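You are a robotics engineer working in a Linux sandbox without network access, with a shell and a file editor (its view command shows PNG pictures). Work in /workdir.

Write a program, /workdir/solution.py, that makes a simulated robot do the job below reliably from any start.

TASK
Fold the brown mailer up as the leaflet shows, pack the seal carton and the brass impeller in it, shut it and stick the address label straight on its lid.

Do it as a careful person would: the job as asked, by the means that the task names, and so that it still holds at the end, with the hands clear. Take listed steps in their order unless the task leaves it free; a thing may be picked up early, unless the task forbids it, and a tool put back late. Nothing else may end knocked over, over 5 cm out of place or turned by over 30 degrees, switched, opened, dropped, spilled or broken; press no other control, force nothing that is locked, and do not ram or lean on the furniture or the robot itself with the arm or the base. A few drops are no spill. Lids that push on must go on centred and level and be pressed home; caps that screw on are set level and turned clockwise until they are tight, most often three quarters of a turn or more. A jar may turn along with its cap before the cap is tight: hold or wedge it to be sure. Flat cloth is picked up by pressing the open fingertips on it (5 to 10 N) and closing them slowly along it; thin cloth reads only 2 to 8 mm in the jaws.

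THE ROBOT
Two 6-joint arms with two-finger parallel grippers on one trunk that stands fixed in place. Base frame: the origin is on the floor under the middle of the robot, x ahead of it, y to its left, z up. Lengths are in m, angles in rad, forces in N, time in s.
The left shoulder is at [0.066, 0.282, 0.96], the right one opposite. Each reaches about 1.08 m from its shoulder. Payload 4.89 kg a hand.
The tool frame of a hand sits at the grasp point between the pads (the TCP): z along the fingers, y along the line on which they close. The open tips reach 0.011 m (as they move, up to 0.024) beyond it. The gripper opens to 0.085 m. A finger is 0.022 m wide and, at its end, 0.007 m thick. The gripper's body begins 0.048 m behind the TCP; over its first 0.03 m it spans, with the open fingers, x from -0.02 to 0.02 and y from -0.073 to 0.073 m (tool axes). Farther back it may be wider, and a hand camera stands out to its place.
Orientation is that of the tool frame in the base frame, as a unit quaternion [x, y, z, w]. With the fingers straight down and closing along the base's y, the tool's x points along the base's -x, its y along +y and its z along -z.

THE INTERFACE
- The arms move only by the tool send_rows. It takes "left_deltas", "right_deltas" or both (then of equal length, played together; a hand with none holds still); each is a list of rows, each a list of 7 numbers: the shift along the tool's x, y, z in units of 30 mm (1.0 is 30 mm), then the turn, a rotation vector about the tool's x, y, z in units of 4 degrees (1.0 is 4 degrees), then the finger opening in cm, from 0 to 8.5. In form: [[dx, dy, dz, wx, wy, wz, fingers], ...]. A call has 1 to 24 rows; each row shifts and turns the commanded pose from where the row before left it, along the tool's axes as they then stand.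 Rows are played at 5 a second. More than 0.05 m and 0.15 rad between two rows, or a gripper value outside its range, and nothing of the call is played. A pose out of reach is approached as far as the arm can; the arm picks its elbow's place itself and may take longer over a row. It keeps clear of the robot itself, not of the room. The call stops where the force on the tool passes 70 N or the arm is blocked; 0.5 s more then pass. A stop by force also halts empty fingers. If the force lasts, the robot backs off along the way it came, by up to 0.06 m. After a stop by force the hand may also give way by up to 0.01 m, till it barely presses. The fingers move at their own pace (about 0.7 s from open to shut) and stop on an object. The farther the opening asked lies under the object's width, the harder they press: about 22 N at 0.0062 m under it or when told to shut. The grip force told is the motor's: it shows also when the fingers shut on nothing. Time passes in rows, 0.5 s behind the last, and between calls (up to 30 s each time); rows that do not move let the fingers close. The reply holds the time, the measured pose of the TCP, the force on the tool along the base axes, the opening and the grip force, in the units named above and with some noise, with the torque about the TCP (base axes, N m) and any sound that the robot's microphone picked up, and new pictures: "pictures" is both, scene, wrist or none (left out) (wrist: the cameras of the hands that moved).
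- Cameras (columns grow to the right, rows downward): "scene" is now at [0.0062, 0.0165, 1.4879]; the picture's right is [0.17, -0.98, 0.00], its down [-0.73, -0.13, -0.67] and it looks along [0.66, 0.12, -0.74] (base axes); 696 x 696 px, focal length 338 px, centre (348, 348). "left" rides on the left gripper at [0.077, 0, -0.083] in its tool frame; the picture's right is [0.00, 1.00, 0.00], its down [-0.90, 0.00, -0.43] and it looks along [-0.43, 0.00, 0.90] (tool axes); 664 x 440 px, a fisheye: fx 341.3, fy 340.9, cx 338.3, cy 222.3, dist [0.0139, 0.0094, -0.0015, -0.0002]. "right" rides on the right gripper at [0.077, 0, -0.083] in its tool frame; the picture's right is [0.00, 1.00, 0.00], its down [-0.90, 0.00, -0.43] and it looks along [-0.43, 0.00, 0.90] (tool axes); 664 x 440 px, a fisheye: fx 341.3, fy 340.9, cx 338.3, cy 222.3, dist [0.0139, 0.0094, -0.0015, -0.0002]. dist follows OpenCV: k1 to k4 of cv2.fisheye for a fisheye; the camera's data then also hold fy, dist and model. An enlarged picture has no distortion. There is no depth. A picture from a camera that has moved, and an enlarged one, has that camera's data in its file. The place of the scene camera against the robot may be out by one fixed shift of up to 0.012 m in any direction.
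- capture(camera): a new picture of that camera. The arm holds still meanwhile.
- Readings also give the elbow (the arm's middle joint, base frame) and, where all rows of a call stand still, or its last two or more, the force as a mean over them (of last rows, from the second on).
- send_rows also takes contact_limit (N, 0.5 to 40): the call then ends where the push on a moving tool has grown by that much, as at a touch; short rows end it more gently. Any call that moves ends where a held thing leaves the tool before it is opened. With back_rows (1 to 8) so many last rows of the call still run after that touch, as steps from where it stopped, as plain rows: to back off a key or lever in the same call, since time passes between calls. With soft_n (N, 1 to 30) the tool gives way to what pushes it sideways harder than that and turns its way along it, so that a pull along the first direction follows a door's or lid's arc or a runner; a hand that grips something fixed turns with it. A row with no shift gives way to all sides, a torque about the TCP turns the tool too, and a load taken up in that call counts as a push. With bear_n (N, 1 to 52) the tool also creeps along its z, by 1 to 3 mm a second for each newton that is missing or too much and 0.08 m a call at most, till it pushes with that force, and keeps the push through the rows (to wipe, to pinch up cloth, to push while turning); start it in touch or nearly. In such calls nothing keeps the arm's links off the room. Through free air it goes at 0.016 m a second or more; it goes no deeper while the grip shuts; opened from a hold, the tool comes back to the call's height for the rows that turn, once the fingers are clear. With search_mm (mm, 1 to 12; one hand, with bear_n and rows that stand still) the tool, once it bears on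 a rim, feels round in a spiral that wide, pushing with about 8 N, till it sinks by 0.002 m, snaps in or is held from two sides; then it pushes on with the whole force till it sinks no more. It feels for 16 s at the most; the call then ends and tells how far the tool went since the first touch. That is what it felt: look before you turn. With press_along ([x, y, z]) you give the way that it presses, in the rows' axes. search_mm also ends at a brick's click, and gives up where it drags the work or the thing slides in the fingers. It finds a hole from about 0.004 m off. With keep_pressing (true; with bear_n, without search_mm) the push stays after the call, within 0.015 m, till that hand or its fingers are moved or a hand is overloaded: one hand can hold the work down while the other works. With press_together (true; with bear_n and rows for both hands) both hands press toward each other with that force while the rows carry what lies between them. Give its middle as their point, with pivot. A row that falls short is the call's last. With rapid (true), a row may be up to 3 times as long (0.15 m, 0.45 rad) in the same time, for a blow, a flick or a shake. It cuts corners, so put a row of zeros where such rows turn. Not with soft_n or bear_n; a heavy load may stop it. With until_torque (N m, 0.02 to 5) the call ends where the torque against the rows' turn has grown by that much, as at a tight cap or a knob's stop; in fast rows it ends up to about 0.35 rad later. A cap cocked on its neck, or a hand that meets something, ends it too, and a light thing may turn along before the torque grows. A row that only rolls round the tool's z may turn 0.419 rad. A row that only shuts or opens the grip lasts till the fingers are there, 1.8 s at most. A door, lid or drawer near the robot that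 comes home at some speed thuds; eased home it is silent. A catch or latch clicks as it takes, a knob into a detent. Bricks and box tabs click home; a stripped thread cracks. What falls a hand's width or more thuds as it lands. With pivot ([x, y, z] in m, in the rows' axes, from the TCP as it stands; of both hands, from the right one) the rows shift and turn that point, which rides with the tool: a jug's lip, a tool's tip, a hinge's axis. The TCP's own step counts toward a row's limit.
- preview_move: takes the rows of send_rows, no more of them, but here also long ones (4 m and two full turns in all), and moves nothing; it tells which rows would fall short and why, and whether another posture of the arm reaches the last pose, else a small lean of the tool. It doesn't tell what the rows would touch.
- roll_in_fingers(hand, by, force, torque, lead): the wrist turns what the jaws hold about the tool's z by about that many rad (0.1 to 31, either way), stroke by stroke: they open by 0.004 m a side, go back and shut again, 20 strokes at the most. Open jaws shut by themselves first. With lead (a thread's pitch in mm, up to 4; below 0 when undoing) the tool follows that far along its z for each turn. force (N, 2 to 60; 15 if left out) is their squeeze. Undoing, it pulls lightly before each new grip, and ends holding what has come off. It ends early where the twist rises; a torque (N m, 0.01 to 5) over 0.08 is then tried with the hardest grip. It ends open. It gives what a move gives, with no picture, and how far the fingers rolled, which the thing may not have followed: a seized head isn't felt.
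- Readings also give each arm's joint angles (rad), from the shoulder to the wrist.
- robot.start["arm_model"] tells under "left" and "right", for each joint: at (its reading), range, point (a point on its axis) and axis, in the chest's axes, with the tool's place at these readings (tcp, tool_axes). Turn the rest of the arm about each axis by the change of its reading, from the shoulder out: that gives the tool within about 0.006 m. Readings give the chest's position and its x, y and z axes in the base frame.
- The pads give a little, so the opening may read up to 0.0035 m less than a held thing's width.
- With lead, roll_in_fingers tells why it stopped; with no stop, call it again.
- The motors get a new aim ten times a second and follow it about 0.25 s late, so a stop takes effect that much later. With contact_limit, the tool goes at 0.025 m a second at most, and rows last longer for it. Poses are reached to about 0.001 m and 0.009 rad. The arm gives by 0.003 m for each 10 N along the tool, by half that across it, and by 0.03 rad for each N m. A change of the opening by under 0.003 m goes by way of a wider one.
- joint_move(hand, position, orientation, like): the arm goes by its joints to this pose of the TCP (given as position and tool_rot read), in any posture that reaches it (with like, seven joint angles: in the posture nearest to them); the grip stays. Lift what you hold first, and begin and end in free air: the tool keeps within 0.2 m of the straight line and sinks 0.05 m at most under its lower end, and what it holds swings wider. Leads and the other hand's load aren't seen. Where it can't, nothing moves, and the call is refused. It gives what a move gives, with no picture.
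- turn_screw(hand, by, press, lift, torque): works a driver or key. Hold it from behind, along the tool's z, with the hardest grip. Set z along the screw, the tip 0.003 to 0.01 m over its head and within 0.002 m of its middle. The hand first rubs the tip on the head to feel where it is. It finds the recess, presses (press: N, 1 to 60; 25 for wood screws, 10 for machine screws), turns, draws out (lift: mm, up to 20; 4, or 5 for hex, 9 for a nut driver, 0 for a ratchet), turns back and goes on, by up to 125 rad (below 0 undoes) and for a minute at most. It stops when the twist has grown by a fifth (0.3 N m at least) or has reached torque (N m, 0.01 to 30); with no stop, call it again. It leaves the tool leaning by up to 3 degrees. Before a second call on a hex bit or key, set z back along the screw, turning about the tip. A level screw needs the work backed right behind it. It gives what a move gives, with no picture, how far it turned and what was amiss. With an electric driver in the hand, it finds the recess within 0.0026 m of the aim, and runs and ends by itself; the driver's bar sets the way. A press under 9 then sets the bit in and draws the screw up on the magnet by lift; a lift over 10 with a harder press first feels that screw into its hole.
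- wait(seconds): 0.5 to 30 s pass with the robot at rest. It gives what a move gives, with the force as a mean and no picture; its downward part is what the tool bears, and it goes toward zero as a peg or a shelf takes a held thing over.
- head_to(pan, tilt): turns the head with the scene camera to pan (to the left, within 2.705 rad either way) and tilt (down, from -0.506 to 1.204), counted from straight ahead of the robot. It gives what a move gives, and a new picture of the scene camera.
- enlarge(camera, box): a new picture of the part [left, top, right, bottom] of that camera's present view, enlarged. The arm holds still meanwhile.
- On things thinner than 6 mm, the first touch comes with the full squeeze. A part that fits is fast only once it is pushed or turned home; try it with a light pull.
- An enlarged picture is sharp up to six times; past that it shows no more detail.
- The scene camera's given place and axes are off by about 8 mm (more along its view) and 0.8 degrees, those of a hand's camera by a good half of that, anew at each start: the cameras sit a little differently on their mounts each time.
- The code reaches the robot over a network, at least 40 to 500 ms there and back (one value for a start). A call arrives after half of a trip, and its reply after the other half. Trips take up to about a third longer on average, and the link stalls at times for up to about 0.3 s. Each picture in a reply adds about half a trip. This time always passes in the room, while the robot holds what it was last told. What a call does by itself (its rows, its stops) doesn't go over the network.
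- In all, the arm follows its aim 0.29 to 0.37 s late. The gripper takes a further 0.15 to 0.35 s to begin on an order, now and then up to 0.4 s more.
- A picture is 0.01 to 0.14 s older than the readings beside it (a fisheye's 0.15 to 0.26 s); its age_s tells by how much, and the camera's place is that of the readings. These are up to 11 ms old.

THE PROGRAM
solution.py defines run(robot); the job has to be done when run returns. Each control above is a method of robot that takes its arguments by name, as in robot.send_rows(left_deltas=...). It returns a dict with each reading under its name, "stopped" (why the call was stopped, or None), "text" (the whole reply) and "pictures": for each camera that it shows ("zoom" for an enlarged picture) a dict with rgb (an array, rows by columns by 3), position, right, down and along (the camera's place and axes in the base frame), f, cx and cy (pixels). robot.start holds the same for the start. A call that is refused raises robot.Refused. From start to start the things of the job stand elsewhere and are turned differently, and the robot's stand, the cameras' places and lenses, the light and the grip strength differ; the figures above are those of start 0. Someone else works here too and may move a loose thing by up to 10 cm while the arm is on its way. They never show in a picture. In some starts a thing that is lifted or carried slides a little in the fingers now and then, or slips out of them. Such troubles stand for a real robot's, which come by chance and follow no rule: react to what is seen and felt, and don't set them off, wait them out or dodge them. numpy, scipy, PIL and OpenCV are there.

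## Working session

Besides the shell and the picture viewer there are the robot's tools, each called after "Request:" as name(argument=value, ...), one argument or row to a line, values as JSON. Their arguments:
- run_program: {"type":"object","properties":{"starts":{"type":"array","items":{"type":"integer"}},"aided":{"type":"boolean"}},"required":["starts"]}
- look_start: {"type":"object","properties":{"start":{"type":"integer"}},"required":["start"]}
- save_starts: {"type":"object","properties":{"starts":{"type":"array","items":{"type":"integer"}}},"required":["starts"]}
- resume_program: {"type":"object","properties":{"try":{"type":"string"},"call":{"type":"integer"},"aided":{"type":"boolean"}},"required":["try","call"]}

Start 0 reads:
time_s: 0.0
left_position: [0.6584, 0.3102, 1.0479]
left_tool_rot: [0.001, 1.0, 0.0, 0.0]
left_contact_force: [1.0, 0.3, 0.0]
left_moment: [0.02, -0.02, -0.02]
left_finger_gap: 0.085
left_gripper_force: 0.0
left_joint angles: [-0.042, 0.26, 0.0, 1.517, 1.778, 1.571, -0.042]
left_elbow: [0.1707, 0.4177, 1.3685]
right_position: [0.5182, -0.2137, 1.0568]
right_tool_rot: [0.001, 1.0, 0.0, 0.0]
right_contact_force: [0.4, -0.2, 0.1]
right_moment: [-0.03, 0.02, 0.01]
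right_finger_gap: 0.0854
right_gripper_force: 0.1
right_joint angles: [0.154, 0.005, 0.0, 1.789, 1.792, 1.571, 0.154]
right_elbow: [0.0613, -0.4132, 1.3854]
chest position: [-0.0001, 0.0, 0.96]
chest axes: [[1.0, -0.0004, 0.0], [0.0004, 1.0, 0.0], [0.0, 0.0, 1.0]]
head pan, tilt: [0.176, 0.841]
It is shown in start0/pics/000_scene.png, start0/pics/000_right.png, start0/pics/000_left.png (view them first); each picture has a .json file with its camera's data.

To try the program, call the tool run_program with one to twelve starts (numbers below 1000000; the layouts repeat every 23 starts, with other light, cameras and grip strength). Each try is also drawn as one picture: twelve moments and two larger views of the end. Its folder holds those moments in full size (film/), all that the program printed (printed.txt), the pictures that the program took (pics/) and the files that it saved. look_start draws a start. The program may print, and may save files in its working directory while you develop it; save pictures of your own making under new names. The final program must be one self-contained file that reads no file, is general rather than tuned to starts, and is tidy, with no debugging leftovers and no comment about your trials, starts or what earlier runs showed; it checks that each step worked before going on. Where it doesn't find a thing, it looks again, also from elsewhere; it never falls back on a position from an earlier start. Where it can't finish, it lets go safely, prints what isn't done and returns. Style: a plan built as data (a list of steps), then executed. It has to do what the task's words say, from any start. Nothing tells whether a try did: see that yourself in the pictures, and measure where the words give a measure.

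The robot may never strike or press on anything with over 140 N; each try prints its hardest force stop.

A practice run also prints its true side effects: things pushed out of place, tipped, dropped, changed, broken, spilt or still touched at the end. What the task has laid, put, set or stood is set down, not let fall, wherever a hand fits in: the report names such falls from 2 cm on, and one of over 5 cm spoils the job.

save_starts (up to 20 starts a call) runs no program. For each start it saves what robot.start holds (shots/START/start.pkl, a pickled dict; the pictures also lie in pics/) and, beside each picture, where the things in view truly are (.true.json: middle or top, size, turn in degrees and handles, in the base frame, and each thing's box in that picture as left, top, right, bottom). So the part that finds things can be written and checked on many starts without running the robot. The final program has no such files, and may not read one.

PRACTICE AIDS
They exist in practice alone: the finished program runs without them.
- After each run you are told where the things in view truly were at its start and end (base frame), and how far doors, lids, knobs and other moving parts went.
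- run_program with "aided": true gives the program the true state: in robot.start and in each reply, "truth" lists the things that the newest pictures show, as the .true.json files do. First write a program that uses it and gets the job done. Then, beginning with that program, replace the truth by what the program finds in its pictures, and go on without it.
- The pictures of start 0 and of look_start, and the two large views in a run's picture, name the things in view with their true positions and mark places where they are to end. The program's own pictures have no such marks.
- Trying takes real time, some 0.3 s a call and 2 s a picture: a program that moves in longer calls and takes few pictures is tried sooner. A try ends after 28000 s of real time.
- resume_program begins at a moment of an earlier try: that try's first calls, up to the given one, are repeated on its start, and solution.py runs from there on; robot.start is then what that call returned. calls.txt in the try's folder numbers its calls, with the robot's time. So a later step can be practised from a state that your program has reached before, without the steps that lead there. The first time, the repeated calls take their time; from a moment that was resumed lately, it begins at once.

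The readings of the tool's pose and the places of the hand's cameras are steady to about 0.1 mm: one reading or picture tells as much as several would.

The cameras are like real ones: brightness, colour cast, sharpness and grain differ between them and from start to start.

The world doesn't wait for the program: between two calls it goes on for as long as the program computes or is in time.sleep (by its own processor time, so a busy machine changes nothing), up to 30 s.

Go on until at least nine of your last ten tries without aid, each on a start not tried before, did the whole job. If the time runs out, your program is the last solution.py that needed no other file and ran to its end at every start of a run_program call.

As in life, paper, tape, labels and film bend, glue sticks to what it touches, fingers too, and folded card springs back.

```bash
cd /workdir; ls -laR . | head -60; cat start0/pics/*.json; nproc; free -g; python3 -V
```

```text
.:
total 16
drwxr-xr-x  4 agent agent 4096 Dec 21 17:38 .
drwxr-xr-x 22 root  root  4096 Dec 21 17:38 ..
drwxr-xr-x  2 agent agent 4096 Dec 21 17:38 pics
drwxr-xr-x  3 agent agent 4096 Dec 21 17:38 start0

./pics:
total 8
drwxr-xr-x 2 agent agent 4096 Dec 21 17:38 .
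drwxr-xr-x 4 agent agent 4096 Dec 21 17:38 ..

./start0:
total 12
drwxr-xr-x 3 agent agent 4096 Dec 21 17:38 .
drwxr-xr-x 4 agent agent 4096 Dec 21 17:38 ..
drwxr-xr-x 2 agent agent 4096 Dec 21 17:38 pics

./start0/pics:
total 1328
drwxr-xr-x 2 agent agent   4096 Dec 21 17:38 .
drwxr-xr-x 3 agent agent   4096 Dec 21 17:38 ..
-rw-r--r-- 1 agent agent    273 Jan  1  1970 000_left.json
-rw-r--r-- 1 agent agent 368660 Jan  1  1970 000_left.png
-rw-r--r-- 1 agent agent    275 Jan  1  1970 000_right.json
-rw-r--r-- 1 agent agent 378487 Jan  1  1970 000_right.png
-rw-r--r-- 1 agent agent    198 Jan  1  1970 000_scene.json
-rw-r--r-- 1 agent agent 584721 Jan  1  1970 000_scene.png
{"position": [0.5818, 0.3094, 1.1314], "right": [-0.0007, 1.0, -0.0013], "down": [0.9031, 0.0012, 0.4293], "along": [0.4293, -0.0009, -0.9031], "f": 341.3, "cx": 338.3, "cy": 222.3, "fy": 340.9, "dist": [0.0139, 0.0094, -0.0015, -0.0002], "model": "fisheye", "age_s": 0.16}{"position": [0.4411, -0.2139, 1.1397], "right": [-0.0009, 1.0, -0.0008], "down": [0.9033, 0.0011, 0.4291], "along": [0.4291, -0.0003, -0.9033], "f": 341.3, "cx": 338.3, "cy": 222.3, "fy": 340.9, "dist": [0.0139, 0.0094, -0.0015, -0.0002], "model": "fisheye", "age_s": 0.203}{"position": [0.0062, 0.0165, 1.4879], "right": [0.1749, -0.9846, 0.0], "down": [-0.7335, -0.1303, -0.6671], "along": [0.6569, 0.1167, -0.7449], "f": 337.8, "cx": 348.0, "cy": 348.0, "age_s": 0.138}2
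               total        used        free      shared  buff/cache   available
Mem:               3           0           3           0           0           3
Swap:              0           0           0
Python 3.13.15
```

View /workdir/start0/pics/000_scene.png

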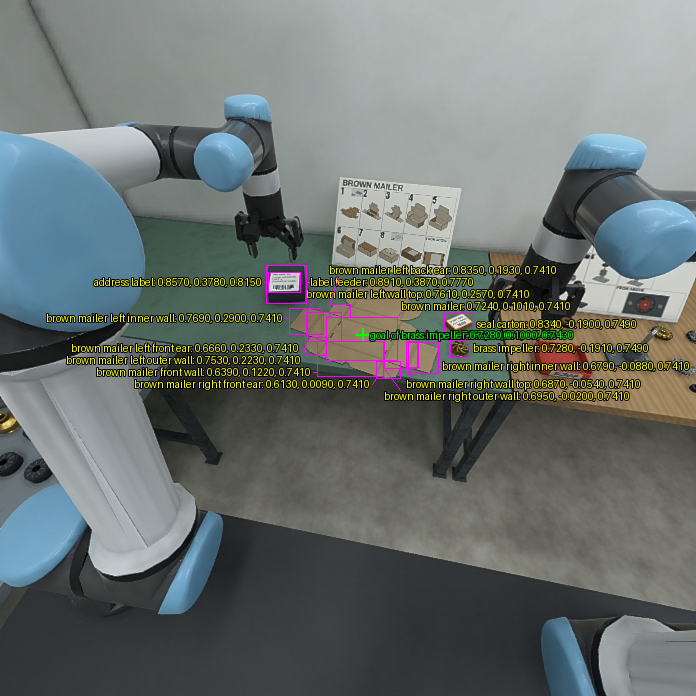

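View /workdir/start0/pics/000_right.png

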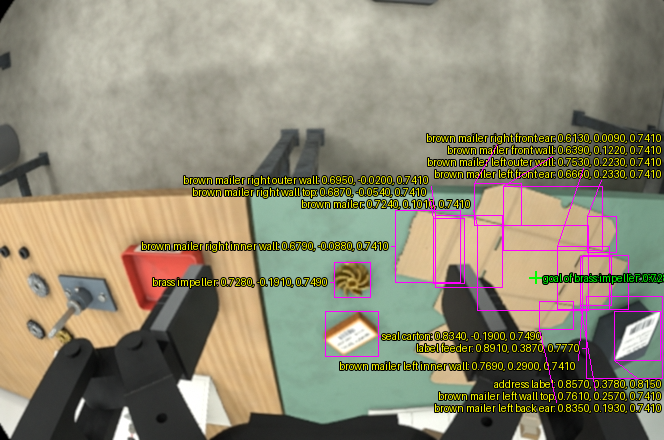

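View /workdir/start0/pics/000_left.png

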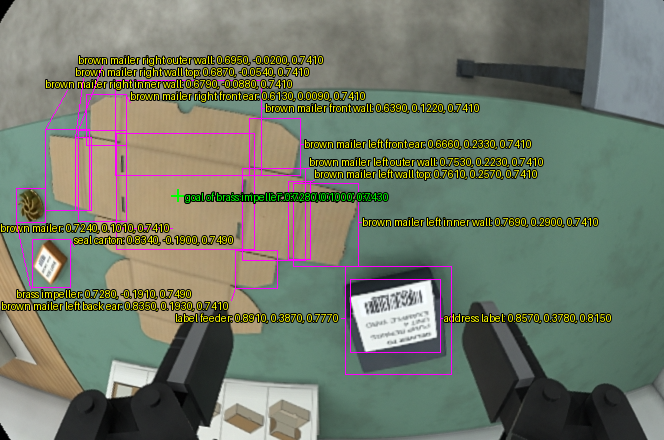

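Request:
save_starts(
  starts=[0,1,2,3,4,5,6,7,8,9,10,11,12,13,14,15,16,17,18,19],
)

```text
shots/0: start.pkl, pics/000_scene.true.json, pics/000_right.true.json, pics/000_left.true.json
shots/1: start.pkl, pics/000_scene.true.json, pics/000_right.true.json, pics/000_left.true.json
shots/2: start.pkl, pics/000_scene.true.json, pics/000_right.true.json, pics/000_left.true.json
shots/3: start.pkl, pics/000_scene.true.json, pics/000_right.true.json, pics/000_left.true.json
shots/4: start.pkl, pics/000_scene.true.json, pics/000_right.true.json, pics/000_left.true.json
shots/5: start.pkl, pics/000_scene.true.json, pics/000_right.true.json, pics/000_left.true.json
shots/6: start.pkl, pics/000_scene.true.json, pics/000_right.true.json, pics/000_left.true.json
shots/7: start.pkl, pics/000_scene.true.json, pics/000_right.true.json, pics/000_left.true.json
shots/8: start.pkl, pics/000_scene.true.json, pics/000_right.true.json, pics/000_left.true.json
shots/9: start.pkl, pics/000_scene.true.json, pics/000_right.true.json, pics/000_left.true.json
shots/10: start.pkl, pics/000_scene.true.json, pics/000_right.true.json, pics/000_left.true.json
shots/11: start.pkl, pics/000_scene.true.json, pics/000_right.true.json, pics/000_left.true.json
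shots/12: start.pkl, pics/000_scene.true.json, pics/000_right.true.json, pics/000_left.true.json
shots/13: start.pkl, pics/000_scene.true.json, pics/000_right.true.json, pics/000_left.true.json
shots/14: start.pkl, pics/000_scene.true.json, pics/000_right.true.json, pics/000_left.true.json
shots/15: start.pkl, pics/000_scene.true.json, pics/000_right.true.json, pics/000_left.true.json
shots/16: start.pkl, pics/000_scene.true.json, pics/000_right.true.json, pics/000_left.true.json
shots/17: start.pkl, pics/000_scene.true.json, pics/000_right.true.json, pics/000_left.true.json
shots/18: start.pkl, pics/000_scene.true.json, pics/000_right.true.json, pics/000_left.true.json
shots/19: start.pkl, pics/000_scene.true.json, pics/000_right.true.json, pics/000_left.true.json
```

```bash
cd /workdir; ls -R shots | head -30; cat shots/0/pics/*scene.true.json; python3 -c "
import pickle
d=pickle.load(open('shots/0/start.pkl','rb'))
for k,v in d.items():
    if k!='pictures': print(k,v)
"; pip list 2>/dev/null
```

```text
shots:
0
1
10
11
12
13
14
15
16
17
18
19
2
3
4
5
6
7
8
9

shots/0:
pics
start.pkl

shots/0/pics:
000_left.json
000_left.png
000_left.true.json
{"time_s": 0.0, "things": [{"name": "brown mailer", "centre": [0.724, 0.101, 0.741], "size": [0.186, 0.113, 0.003], "yaw": -103.0, "tilt": 0, "foot_top_z": [0.74, 0.743], "box": [326, 317, 397, 360]}, {"name": "seal carton", "centre": [0.834, -0.19, 0.749], "size": [0.072, 0.048, 0.019], "yaw": -50.0, "tilt": 0, "foot_top_z": [0.74, 0.759], "box": [444, 313, 473, 334]}, {"name": "brown mailer inside", "top": [0.728, 0.1, 0.743], "size": [0.142, 0.086], "yaw": -103.0}, {"name": "brass impeller", "centre": [0.728, -0.191, 0.749], "size": [0.052, 0.052, 0.018], "yaw": 21.0, "tilt": 0, "foot_top_z": [0.74, 0.757], "box": [450, 340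, 469, 357]}, {"name": "address label", "centre": [0.857, 0.378, 0.815], "size": [0.095, 0.095, 0.0], "yaw": -76.0, "tilt": 0, "foot_top_z": [0.814, 0.816], "box": [268, 272, 300, 292]}, {"name": "brown mailer left front ear", "centre": [0.666, 0.233, 0.741], "handles": [[0.675, 0.251, 0.741]], "moves": "turns", "axis": [0.97, -0.23, 0.0], "pivot": [0.659, 0.209, 0.741], "now": -0.0, "shut_open": [90.0, 0.0], "box": [305, 337, 326, 355]}, {"name": "brown mailer left inner wall", "centre": [0.769, 0.29, 0.741], "handles": [[0.774, 0.313, 0.741]], "moves": "turns", "axis": [0.97, -0.23, 0.0], "pivot": [0.762, 0.26, 0.741], "now": 0.0, "shut_open": [90.0, 0.0], "box": [289, 308, 321, 334]}, {"name": "brown mailer left wall top", "centre": [0.761, 0.257, 0.741], "moves": "turns", "axis": [0.97, -0.23, 0.0], "pivot": [0.76, 0.253, 0.741], "now": 0.0, "shut_open": [90.0, 0.0], "box": [306, 312, 323, 334]}, {"name": "brown mailer left outer wall", "centre": [0.753, 0.223, 0.741], "moves": "turns", "axis": [0.97, -0.23, 0.0], "pivot": [0.746, 0.192, 0.741], "now": -0.0, "shut_open": [90.0, 0.0], "box": [307, 312, 341, 341]}, {"name": "brown mailer front wall", "centre": [0.639, 0.122, 0.741], "moves": "turns", "axis": [0.23, 0.97, 0.0], "pivot": [0.669, 0.114, 0.741], "now": 0.0, "shut_open": [90.0, 0.0], "box": [317, 341, 383, 376]}, {"name": "label feeder", "centre": [0.891, 0.387, 0.777], "size": [0.12, 0.118, 0.075], "yaw": -76.0, "tilt": 0, "foot_top_z": [0.74, 0.815], "box": [266, 265, 306, 303]}, {"name": "brown mailer left back ear", "centre": [0.835, 0.193, 0.741], "handles": [[0.836, 0.213, 0.741]], "moves": "turns", "axis": [0.97, -0.23, 0.0], "pivot": [0.831, 0.168, 0.741], "now": 0.0, "shut_open": [90.0, 0.0], "box": [329, 304, 350, 317]}, {"name": "brown mailer right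 inner wall", "centre": [0.679, -0.088, 0.741], "handles": [[0.674, -0.11, 0.741]], "moves": "turns", "axis": [-0.97, 0.23, 0.0], "pivot": [0.687, -0.057, 0.741], "now": 0.0, "shut_open": [90.0, 0.0], "box": [408, 342, 438, 373]}, {"name": "brown mailer right wall top", "centre": [0.687, -0.054, 0.741], "moves": "turns", "axis": [-0.97, 0.23, 0.0], "pivot": [0.688, -0.051, 0.741], "now": 0.0, "shut_open": [90.0, 0.0], "box": [406, 341, 418, 367]}, {"name": "brown mailer right front ear", "centre": [0.613, 0.009, 0.741], "handles": [[0.613, -0.01, 0.741]], "moves": "turns", "axis": [-0.97, 0.23, 0.0], "pivot": [0.617, 0.034, 0.741], "now": -0.0, "shut_open": [90.0, 0.0], "box": [376, 361, 400, 378]}, {"name": "brown mailer right outer wall", "centre": [0.695, -0.02, 0.741], "moves": "turns", "axis": [-0.97, 0.23, 0.0], "pivot": [0.703, 0.011, 0.741], "now": -0.0, "shut_open": [90.0, 0.0], "box": [384, 334, 417, 368]}]}stopped None
text time_s: 0.0
left_position: [0.6584, 0.3102, 1.0479]
left_tool_rot: [0.001, 1.0, 0.0, 0.0]
left_contact_force: [1.0, 0.3, 0.0]
left_moment: [0.02, -0.02, -0.02]
left_finger_gap: 0.085
left_gripper_force: 0.0
left_joint angles: [-0.042, 0.26, 0.0, 1.517, 1.778, 1.571, -0.042]
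left_elbow: [0.1707, 0.4177, 1.3685]
right_position: [0.5182, -0.2137, 1.0568]
right_tool_rot: [0.001, 1.0, 0.0, 0.0]
right_contact_force: [0.4, -0.2, 0.1]
right_moment: [-0.03, 0.02, 0.01]
right_finger_gap: 0.0854
right_gripper_force: 0.1
right_joint angles: [0.154, 0.005, 0.0, 1.789, 1.792, 1.571, 0.154]
right_elbow: [0.0613, -0.4132, 1.3854]
chest position: [-0.0001, 0.0, 0.96]
chest axes: [[1.0, -0.0004, 0.0], [0.0004, 1.0, 0.0], [0.0, 0.0, 1.0]]
head pan, tilt: [0.176, 0.841]
time_s 0.0
left_position [0.6584, 0.3102, 1.0479]
left_tool_rot [0.001, 1.0, 0.0, 0.0]
left_contact_force [1.0, 0.3, 0.0]
left_moment [0.02, -0.02, -0.02]
left_finger_gap 0.085
left_gripper_force 0.0
left_joint angles [-0.042, 0.26, 0.0, 1.517, 1.778, 1.571, -0.042]
left_elbow [0.1707, 0.4177, 1.3685]
right_position [0.5182, -0.2137, 1.0568]
right_tool_rot [0.001, 1.0, 0.0, 0.0]
right_contact_force [0.4, -0.2, 0.1]
right_moment [-0.03, 0.02, 0.01]
right_finger_gap 0.0854
right_gripper_force 0.1
right_joint angles [0.154, 0.005, 0.0, 1.789, 1.792, 1.571, 0.154]
right_elbow [0.0613, -0.4132, 1.3854]
chest position [-0.0001, 0.0, 0.96]
chest axes [[1.0, -0.0004, 0.0], [0.0004, 1.0, 0.0], [0.0, 0.0, 1.0]]
head pan, tilt [0.176, 0.841]
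arm_model {'left': {'at': [-0.04136, 0.26058, 0.0, 1.51739, 1.77832, 1.5708, -0.04189], 'range': [[-2.96706, 2.96706], [-1.65806, 1.95477], [0.0, 0.0], [0.03491, 2.86234], [-1.15192, 4.76475], [-2.96706, 2.96706], [-3.05433, 3.05433]], 'point': [[0.06, 0.42, 0.0], [0.0657, 0.2821, 0.0], [0.0657, 0.2821, 0.0], [0.1697, 0.4175, 0.4106], [0.553, 0.4334, 0.33], [0.5583, 0.3065, 0.33], [0.6582, 0.3106, 0.23]], 'axis': [[0.0, 0.0, -1.0], [-0.0413, 0.9991, 0.0], [0.0, 0.0, 0.0], [-0.0413, 0.9991, 0.0], [0.0413, -0.9991, 0.0], [0.9991, 0.0413, 0.0001], [-0.0001, 0.0, 1.0]], 'slides': [False, False, False, False, False, False, False], 'tcp': [0.6582, 0.3106, 0.0879], 'tool_axes': [[-1.0, 0.0007, -0.0001], [0.0007, 1.0, 0.0], [0.0001, 0.0, -1.0]]}, 'right': {'at': [0.15307, 0.00454, 0.0, 1.78844, 1.79298, 1.57045, 0.15359], 'range': [[-2.96706, 2.96706], [-1.65806, 1.95477], [0.0, 0.0], [0.03491, 2.86234], [-1.15192, 4.76475], [-2.96706, 2.96706], [-3.05433, 3.05433]], 'point': [[0.06, -0.42, 0.0], [0.039, -0.2836, 0.0], [0.039, -0.2836, 0.0], [0.0608, -0.4128, 0.425], [0.4387, -0.3545, 0.3387], [0.4193, -0.2289, 0.3387], [0.5182, -0.2137, 0.2387]], 'axis': [[0.0, 0.0, 1.0], [-0.1526, 0.9883, 0.0], [0.0, 0.0, 0.0], [-0.1526, 0.9883, 0.0], [0.1526, -0.9883, 0.0], [-0.9883, -0.1526, -0.0002], [0.0002, 0.0003, -1.0]], 'slides': [False, False, False, False, False, False, False], 'tcp': [0.5182, -0.2136, 0.0966], 'tool_axes': [[-1.0, 0.0005, -0.0002], [0.0005, 1.0, 0.0003], [0.0002, 0.0003, -1.0]]}}
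```

```bash
cd /workdir; python3 -m pip list 2>/dev/null; python3 -c "
import json
for s in range(20):
    T={}
    for c in ['scene','left','right']:
        for t in json.load(open(f'shots/{s}/pics/000_{c}.true.json'))['things']:
            T[t['name']]=t
    print(s)
    for n in ['brown mailer','seal carton','brass impeller','address label','label feeder']:
        if n in T: print('   ',n,T[n]['centre'],T[n]['size'],T[n]['yaw'])
    print('   others',[n for n in T if not n.startswith('brown mailer') and n not in ['seal carton','brass impeller','address label','label feeder']])
"
python3 -c "
import cv2,numpy as np
ims=[cv2.imread(f'/workdir/shots/{s}/pics/000_scene.png')[100:500,150:600] for s in range(12)]
cv2.imwrite('/tmp/a.png',np.vstack([np.hstack(ims[i*4:i*4+4]) for i in range(3)]))
"
```

```text
0
    brown mailer [0.724, 0.101, 0.741] [0.186, 0.113, 0.003] -103.0
    seal carton [0.834, -0.19, 0.749] [0.072, 0.048, 0.019] -50.0
    brass impeller [0.728, -0.191, 0.749] [0.052, 0.052, 0.018] 21.0
    address label [0.857, 0.378, 0.815] [0.095, 0.095, 0.0] -76.0
    label feeder [0.891, 0.387, 0.777] [0.12, 0.118, 0.075] -76.0
   others []
1
    brown mailer [0.743, 0.005, 0.741] [0.186, 0.113, 0.003] -83.0
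    seal carton [0.834, -0.328, 0.749] [0.072, 0.048, 0.019] -110.0
    brass impeller [0.967, -0.136, 0.749] [0.052, 0.052, 0.018] 139.0
    address label [0.688, 0.352, 0.815] [0.095, 0.095, 0.0] -89.0
    label feeder [0.723, 0.353, 0.777] [0.12, 0.118, 0.075] -89.0
   others []
2
    brown mailer [0.758, 0.015, 0.741] [0.186, 0.113, 0.003] -73.0
    seal carton [0.905, -0.262, 0.749] [0.072, 0.048, 0.019] -24.0
    brass impeller [0.919, -0.128, 0.749] [0.052, 0.052, 0.018] 53.0
    address label [0.889, 0.284, 0.815] [0.095, 0.095, 0.0] -63.0
   others ['scrap tray']
3
    brown mailer [0.81, 0.042, 0.741] [0.186, 0.113, 0.003] 32.0
    seal carton [0.847, -0.25, 0.749] [0.072, 0.048, 0.019] 97.0
    brass impeller [0.933, -0.304, 0.749] [0.052, 0.052, 0.018] -60.0
    address label [0.806, 0.379, 0.815] [0.095, 0.095, 0.0] -129.0
   others ['scrap tray']
4
    brown mailer [0.745, 0.057, 0.741] [0.186, 0.113, 0.003] -92.0
    seal carton [0.825, -0.208, 0.749] [0.072, 0.048, 0.019] -134.0
    brass impeller [0.919, -0.165, 0.749] [0.052, 0.052, 0.018] 149.0
    address label [0.765, 0.419, 0.815] [0.095, 0.095, 0.0] -110.0
    label feeder [0.798, 0.407, 0.777] [0.12, 0.118, 0.075] -110.0
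   others ['scrap tray']
5
    brown mailer [0.69, 0.036, 0.741] [0.186, 0.113, 0.003] -89.0
    seal carton [0.965, -0.21, 0.749] [0.072, 0.048, 0.019] -89.0
    brass impeller [0.783, -0.242, 0.749] [0.052, 0.052, 0.018] 85.0
    address label [0.892, 0.265, 0.815] [0.095, 0.095, 0.0] -57.0
    label feeder [0.922, 0.284, 0.777] [0.12, 0.118, 0.075] -57.0
   others []
6
    brown mailer [0.746, 0.055, 0.741] [0.186, 0.113, 0.003] -87.0
    seal carton [0.942, -0.162, 0.749] [0.072, 0.048, 0.019] -74.0
    brass impeller [0.843, -0.25, 0.749] [0.052, 0.052, 0.018] -80.0
    address label [0.933, 0.448, 0.815] [0.095, 0.095, 0.0] -114.0
   others []
7
    brown mailer [0.718, 0.066, 0.741] [0.186, 0.113, 0.003] -94.0
    seal carton [0.766, -0.3, 0.749] [0.072, 0.048, 0.019] 39.0
    brass impeller [0.911, -0.233, 0.749] [0.052, 0.052, 0.018] 105.0
    address label [0.809, 0.376, 0.815] [0.095, 0.095, 0.0] -110.0
   others ['scrap tray']
8
    brown mailer [0.759, -0.02, 0.741] [0.186, 0.113, 0.003] -110.0
    seal carton [0.713, -0.35, 0.749] [0.072, 0.048, 0.019] -28.0
    brass impeller [0.877, -0.265, 0.749] [0.052, 0.052, 0.018] -136.0
    address label [0.798, 0.383, 0.815] [0.095, 0.095, 0.0] -103.0
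   others ['scrap tray']
9
    brown mailer [0.729, 0.074, 0.741] [0.186, 0.113, 0.003] -101.0
    seal carton [0.762, -0.312, 0.749] [0.072, 0.048, 0.019] -167.0
    brass impeller [0.876, -0.177, 0.749] [0.052, 0.052, 0.018] 13.0
    address label [0.858, 0.358, 0.815] [0.095, 0.095, 0.0] -105.0
    label feeder [0.892, 0.349, 0.777] [0.12, 0.118, 0.075] -105.0
   others []
10
    brown mailer [0.782, 0.18, 0.741] [0.186, 0.113, 0.003] -55.0
    seal carton [0.758, -0.165, 0.749] [0.072, 0.048, 0.019] 72.0
    brass impeller [0.938, -0.155, 0.749] [0.052, 0.052, 0.018] -57.0
    address label [0.748, 0.493, 0.815] [0.095, 0.095, 0.0] -100.0
    label feeder [0.783, 0.487, 0.777] [0.12, 0.118, 0.075] -100.0
   others ['scrap tray']
11
    brown mailer [0.725, 0.133, 0.741] [0.186, 0.113, 0.003] -55.0
    seal carton [0.802, -0.185, 0.749] [0.072, 0.048, 0.019] 27.0
    brass impeller [0.66, -0.09, 0.749] [0.052, 0.052, 0.018] 131.0
    address label [0.823, 0.49, 0.815] [0.095, 0.095, 0.0] -95.0
    label feeder [0.858, 0.487, 0.777] [0.12, 0.118, 0.075] -95.0
   others []
12
    brown mailer [0.741, -0.012, 0.741] [0.186, 0.113, 0.003] -84.0
    seal carton [0.832, -0.349, 0.749] [0.072, 0.048, 0.019] -5.0
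    brass impeller [0.912, -0.222, 0.749] [0.052, 0.052, 0.018] 125.0
    address label [0.89, 0.386, 0.815] [0.095, 0.095, 0.0] -94.0
   others []
13
    brown mailer [0.827, 0.164, 0.741] [0.186, 0.113, 0.003] 139.0
    seal carton [0.842, -0.196, 0.749] [0.072, 0.048, 0.019] 149.0
    brass impeller [0.948, -0.096, 0.749] [0.052, 0.052, 0.018] 114.0
    address label [0.898, 0.437, 0.815] [0.095, 0.095, 0.0] -68.0
    label feeder [0.931, 0.45, 0.777] [0.12, 0.118, 0.075] -68.0
   others []
14
    brown mailer [0.763, 0.099, 0.741] [0.186, 0.113, 0.003] -108.0
    seal carton [0.73, -0.261, 0.749] [0.072, 0.048, 0.019] 135.0
    brass impeller [0.88, -0.184, 0.749] [0.052, 0.052, 0.018] -67.0
    address label [0.773, 0.44, 0.815] [0.095, 0.095, 0.0] -66.0
    label feeder [0.805, 0.454, 0.777] [0.12, 0.118, 0.075] -66.0
   others ['scrap tray']
15
    brown mailer [0.867, -0.032, 0.741] [0.186, 0.113, 0.003] 124.0
    seal carton [0.655, -0.312, 0.749] [0.072, 0.048, 0.019] 140.0
    brass impeller [0.822, -0.3, 0.749] [0.052, 0.052, 0.018] -78.0
    address label [0.881, 0.377, 0.815] [0.095, 0.095, 0.0] -108.0
   others ['scrap tray']
16
    brown mailer [0.796, 0.183, 0.741] [0.186, 0.113, 0.003] -87.0
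    seal carton [0.688, -0.203, 0.749] [0.072, 0.048, 0.019] 128.0
    brass impeller [0.876, -0.124, 0.749] [0.052, 0.052, 0.018] 170.0
    address label [0.878, 0.456, 0.815] [0.095, 0.095, 0.0] -121.0
   others ['scrap tray']
17
    brown mailer [0.731, 0.057, 0.741] [0.186, 0.113, 0.003] -77.0
    seal carton [0.959, -0.168, 0.749] [0.072, 0.048, 0.019] -59.0
    brass impeller [0.749, -0.253, 0.749] [0.052, 0.052, 0.018] -168.0
    address label [0.854, 0.361, 0.815] [0.095, 0.095, 0.0] -57.0
   others []
18
    brown mailer [0.758, 0.025, 0.741] [0.186, 0.113, 0.003] -73.0
    seal carton [0.719, -0.257, 0.749] [0.072, 0.048, 0.019] 97.0
    brass impeller [0.966, -0.206, 0.749] [0.052, 0.052, 0.018] 147.0
    address label [0.962, 0.306, 0.815] [0.095, 0.095, 0.0] -106.0
   others []
19
    brown mailer [0.742, 0.029, 0.741] [0.186, 0.113, 0.003] -86.0
    seal carton [0.746, -0.303, 0.749] [0.072, 0.048, 0.019] 97.0
    brass impeller [0.874, -0.303, 0.749] [0.052, 0.052, 0.018] 55.0
    address label [0.848, 0.279, 0.815] [0.095, 0.095, 0.0] -60.0
   others ['scrap tray']
```

View /tmp/a.png

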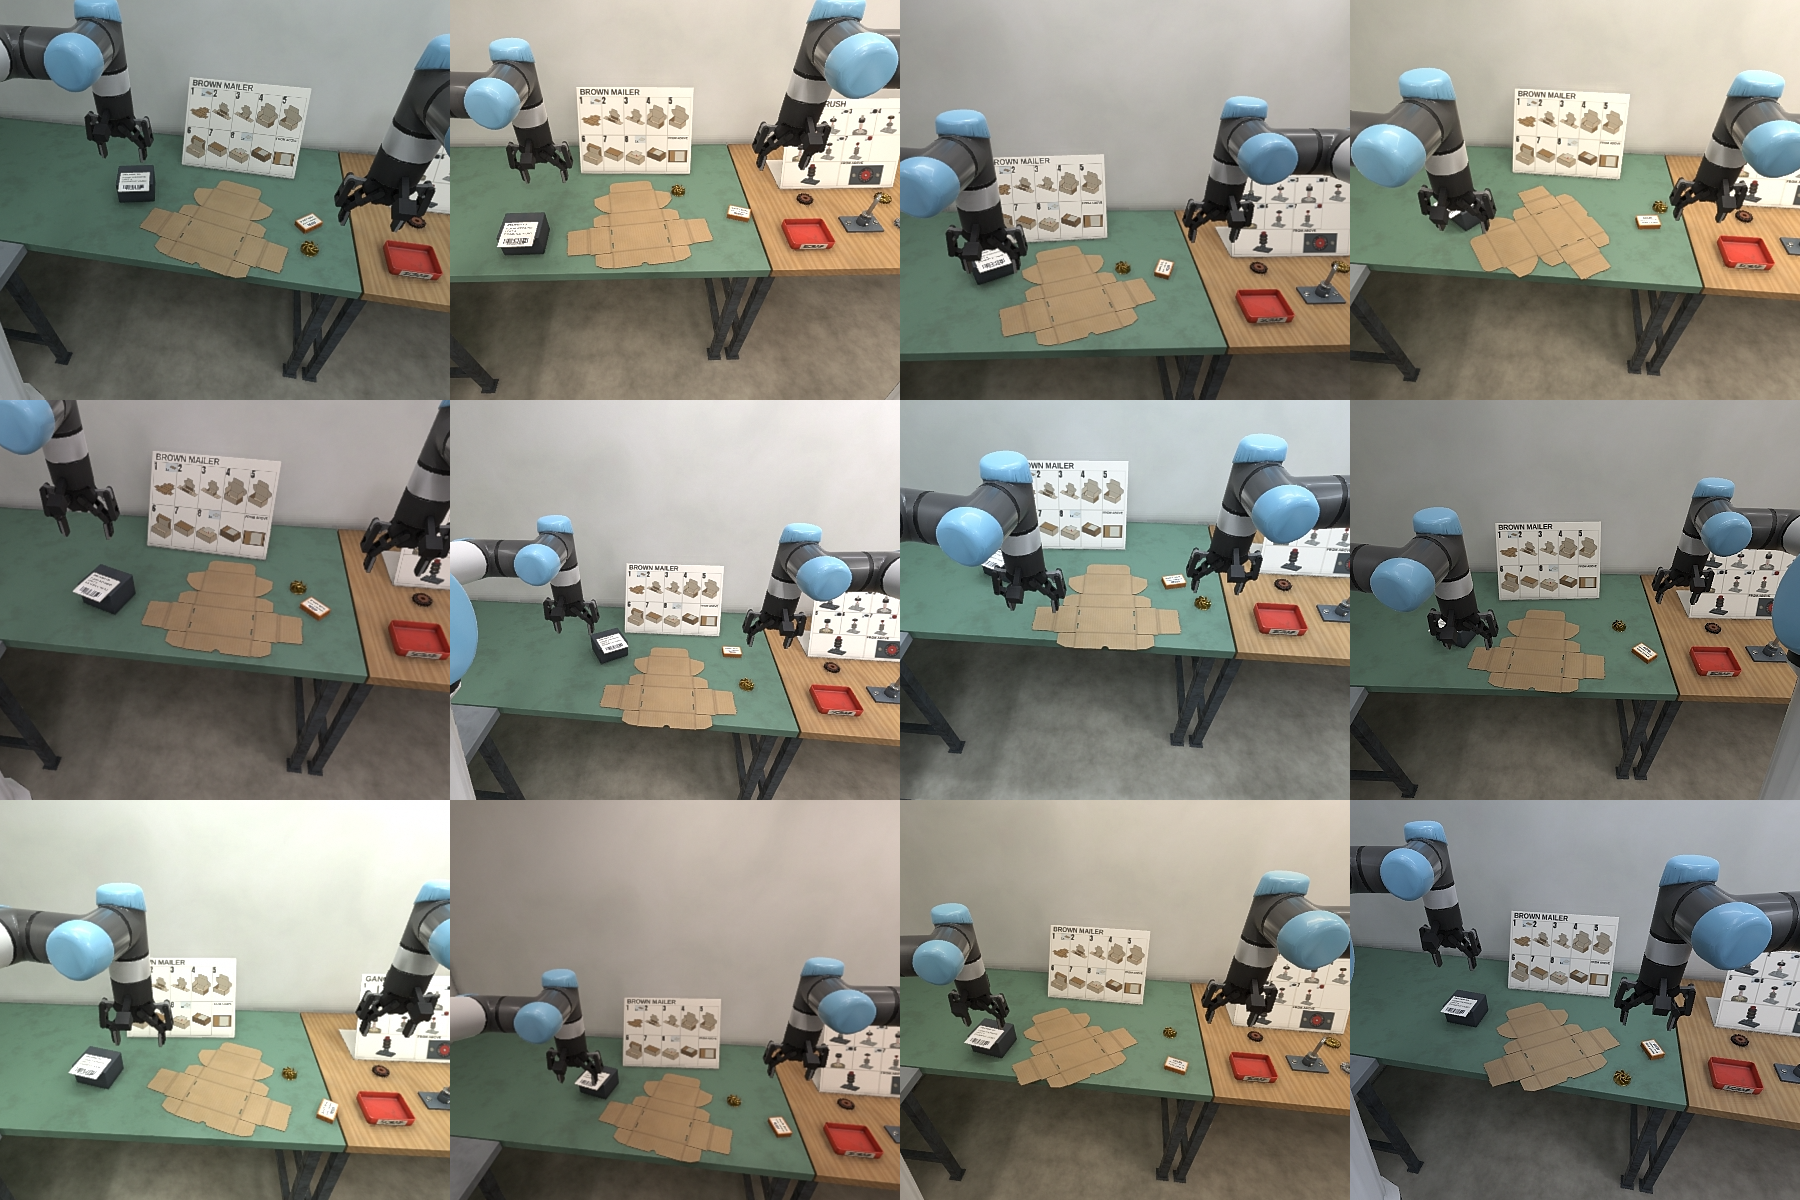

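```bash
cd /workdir; cat > solution.py <<'E'
import cv2, pickle
def run(robot):
    def sv(n,r,k='zoom'):
        cv2.imwrite(n+'.png', r['pictures'][k]['rgb'][:,:,::-1])
    sv('leaf',robot.enlarge(camera='scene',box=[325,165,470,280]))
    sv('l1',robot.enlarge(camera='scene',box=[330,175,400,235]))
    sv('l2',robot.enlarge(camera='scene',box=[390,180,465,240]))
    sv('l3',robot.enlarge(camera='scene',box=[328,215,400,275]))
    sv('l4',robot.enlarge(camera='scene',box=[385,220,460,280]))
    sv('blank',robot.enlarge(camera='scene',box=[280,250,480,390]))
    print(robot.start.get('truth'))
    print(dir(robot))
E
```

```text
(no output)
```

Request:
run_program(
  starts=[0],
  aided=true,
)

```text
start 0: the program ran to its end; ended at 1 s after 6 calls; force stops 0; side effects: none; picture: runs/002_start0/film.png
truly, at the start (base frame, m): brown mailer middle [0.724, 0.101, 0.741], turned -103.0 degrees; seal carton middle [0.834, -0.19, 0.749], turned -50.0 degrees; brown mailer inside top [0.728, 0.1, 0.743], turned -103.0 degrees; brass impeller middle [0.728, -0.191, 0.749], turned 21.0 degrees; address label middle [0.857, 0.378, 0.815], turned -76.0 degrees; brown mailer left front ear middle [0.666, 0.233, 0.741], turned to -0.0 degrees (shut 90.0, open 0.0); brown mailer left inner wall middle [0.769, 0.29, 0.741], turned to 0.0 degrees (shut 90.0, open 0.0); brown mailer left wall top middle [0.761, 0.257, 0.741], turned to 0.0 degrees (shut 90.0, open 0.0); brown mailer left outer wall middle [0.753, 0.223, 0.741], turned to -0.0 degrees (shut 90.0, open 0.0); brown mailer front wall middle [0.639, 0.122, 0.741], turned to 0.0 degrees (shut 90.0, open 0.0); label feeder middle [0.891, 0.387, 0.777], turned -76.0 degrees; brown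 mailer left back ear middle [0.835, 0.193, 0.741], turned to 0.0 degrees (shut 90.0, open 0.0); brown mailer right inner wall middle [0.679, -0.088, 0.741], turned to 0.0 degrees (shut 90.0, open 0.0); brown mailer right wall top middle [0.687, -0.054, 0.741], turned to 0.0 degrees (shut 90.0, open 0.0); brown mailer right front ear middle [0.613, 0.009, 0.741], turned to -0.0 degrees (shut 90.0, open 0.0); brown mailer right outer wall middle [0.695, -0.02, 0.741], turned to -0.0 degrees (shut 90.0, open 0.0)
truly, at the end (base frame, m): brown mailer middle [0.724, 0.101, 0.741], turned -103.0 degrees; seal carton middle [0.834, -0.19, 0.749], turned -50.0 degrees; brown mailer inside top [0.728, 0.1, 0.743], turned -103.0 degrees; brass impeller middle [0.728, -0.191, 0.749], turned 21.0 degrees; address label middle [0.857, 0.378, 0.815], turned -76.0 degrees; brown mailer left front ear middle [0.666, 0.233, 0.741], turned to -0.0 degrees (shut 90.0, open 0.0); brown mailer left inner wall middle [0.769, 0.29, 0.741], turned to 0.0 degrees (shut 90.0, open 0.0); brown mailer left wall top middle [0.761, 0.257, 0.741], turned to 0.0 degrees (shut 90.0, open 0.0); brown mailer left outer wall middle [0.753, 0.223, 0.741], turned to -0.0 degrees (shut 90.0, open 0.0); brown mailer front wall middle [0.639, 0.122, 0.741], turned to 0.0 degrees (shut 90.0, open 0.0); label feeder middle [0.891, 0.387, 0.777], turned -76.0 degrees; brown mailer left back ear middle [0.835, 0.193, 0.741], turned to 0.0 degrees (shut 90.0, open 0.0); brown mailer right inner wall middle [0.679, -0.088, 0.741], turned to 0.0 degrees (shut 90.0, open 0.0); brown mailer right wall top middle [0.687, -0.054, 0.741], turned to 0.0 degrees (shut 90.0, open 0.0); brown mailer right front ear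 middle [0.613, 0.009, 0.741], turned to -0.0 degrees (shut 90.0, open 0.0); brown mailer right outer wall middle [0.695, -0.02, 0.741], turned to -0.0 degrees (shut 90.0, open 0.0)
truly, parts that move: brown mailer left front ear turns from 90 (shut) to 0 (open) degrees: -0 at the start, -0 to -0 on the way, -0 at the end; brown mailer left inner wall turns from 90 (shut) to 0 (open) degrees: 0 at the start, 0 to 0 on the way, 0 at the end; brown mailer left wall top turns from 90 (shut) to 0 (open) degrees: 0 at the start, 0 to 0 on the way, 0 at the end; brown mailer left outer wall turns from 90 (shut) to 0 (open) degrees: -0 at the start, -0 to -0 on the way, -0 at the end; brown mailer front wall turns from 90 (shut) to 0 (open) degrees: 0 at the start, 0 to 0 on the way, 0 at the end; brown mailer left back ear turns from 90 (shut) to 0 (open) degrees: 0 at the start, 0 to 0 on the way, 0 at the end; brown mailer right inner wall turns from 90 (shut) to 0 (open) degrees: 0 at the start, 0 to 0 on the way, 0 at the end; brown mailer right wall top turns from 90 (shut) to 0 (open) degrees: 0 at the start, 0 to 0 on the way, 0 at the end
, 'now': -0.0, 'shut_open': [90.0, 0.0]}, {'name': 'brown mailer left inner wall', 'centre': [0.769, 0.29, 0.741], 'handles': [[0.774, 0.313, 0.741]], 'moves': 'turns', 'axis': [0.97, -0.23, 0.0], 'pivot': [0.762, 0.26, 0.741], 'now': 0.0, 'shut_open': [90.0, 0.0]}, {'name': 'brown mailer left wall top', 'centre': [0.761, 0.257, 0.741], 'moves': 'turns', 'axis': [0.97, -0.23, 0.0], 'pivot': [0.76, 0.253, 0.741], 'now': 0.0, 'shut_open': [90.0, 0.0]}, {'name': 'brown mailer left outer wall', 'centre': [0.753, 0.223, 0.741], 'moves': 'turns', 'axis': [0.97, -0.23, 0.0], 'pivot': [0.746, 0.192, 0.741], 'now': -0.0, 'shut_open': [90.0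, 0.0]}, {'name': 'brown mailer front wall', 'centre': [0.639, 0.122, 0.741], 'moves': 'turns', 'axis': [0.23, 0.97, 0.0], 'pivot': [0.669, 0.114, 0.741], 'now': 0.0, 'shut_open': [90.0, 0.0]}, {'name': 'label feeder', 'centre': [0.891, 0.387, 0.777], 'size': [0.12, 0.118, 0.075], 'yaw': -76.0, 'tilt': 0, 'foot_top_z': [0.74, 0.815]}, {'name': 'brown mailer left back ear', 'centre': [0.835, 0.193, 0.741], 'handles': [[0.836, 0.213, 0.741]], 'moves': 'turns', 'axis': [0.97, -0.23, 0.0], 'pivot': [0.831, 0.168, 0.741], 'now': 0.0, 'shut_open': [90.0, 0.0]}, {'name': 'brown mailer right inner wall', 'centre': [0.679, -0.088, 0.741], 'handles': [[0.674, -0.11, 0.741]], 'moves': 'turns', 'axis': [-0.97, 0.23, 0.0], 'pivot': [0.687, -0.057, 0.741], 'now': 0.0, 'shut_open': [90.0, 0.0]}, {'name': 'brown mailer right wall top', 'centre': [0.687, -0.054, 0.741], 'moves': 'turns', 'axis': [-0.97, 0.23, 0.0], 'pivot': [0.688, -0.051, 0.741], 'now': 0.0, 'shut_open': [90.0, 0.0]}, {'name': 'brown mailer right front ear', 'centre': [0.613, 0.009, 0.741], 'handles': [[0.613, -0.01, 0.741]], 'moves': 'turns', 'axis': [-0.97, 0.23, 0.0], 'pivot': [0.617, 0.034, 0.741], 'now': -0.0, 'shut_open': [90.0, 0.0]}, {'name': 'brown mailer right outer wall', 'centre': [0.695, -0.02, 0.741], 'moves': 'turns', 'axis': [-0.97, 0.23, 0.0], 'pivot': [0.703, 0.011, 0.741], 'now': -0.0, 'shut_open': [90.0, 0.0]}]
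['Refused', '__class__', '__delattr__', '__dict__', '__dir__', '__doc__', '__eq__', '__firstlineno__', '__format__', '__ge__', '__getattr__', '__getattribute__', '__getstate__', '__gt__', '__hash__', '__init__', '__init_subclass__', '__le__', '__lt__', '__module__', '__ne__', '__new__', '__reduce__', '__reduce_ex__', '__repr__', '__setattr__', '__sizeof__', '__static_attributes__', '__str__', '__subclasshook__', '__weakref__', '_answer', '_n', 'start']
```

```bash
cd /workdir; ls -R runs; python3 -c "
import cv2,numpy as np
ims=[cv2.resize(cv2.imread(f'runs/002_start0/{n}.png'),(800,660)) for n in ['l1','l2','l3','l4']]
cv2.imwrite('/tmp/a.png',np.vstack([np.hstack(ims[:2]),np.hstack(ims[2:])]))
print(cv2.imread('runs/002_start0/l1.png').shape)
"
```

```text
runs:
002_start0

runs/002_start0:
blank.png
calls.txt
film
film.png
l1.png
l2.png
l3.png
l4.png
leaf.png
pics
printed.txt
solution.py

runs/002_start0/film:
00_0s.png
01_0s.png
02_0s.png
03_0s.png
04_0s.png
05_0s.png
06_1s.png
07_1s.png
08_1s.png
09_1s.png
10_1s.png
11_1s.png

runs/002_start0/pics:
000_left.json
000_left.png
000_right.json
000_right.png
000_scene.json
000_scene.png
001_zoom.json
001_zoom.png
002_zoom.json
002_zoom.png
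003_zoom.json
003_zoom.png
004_zoom.json
004_zoom.png
005_zoom.json
005_zoom.png
006_zoom.json
006_zoom.png
(696, 696, 3)
```

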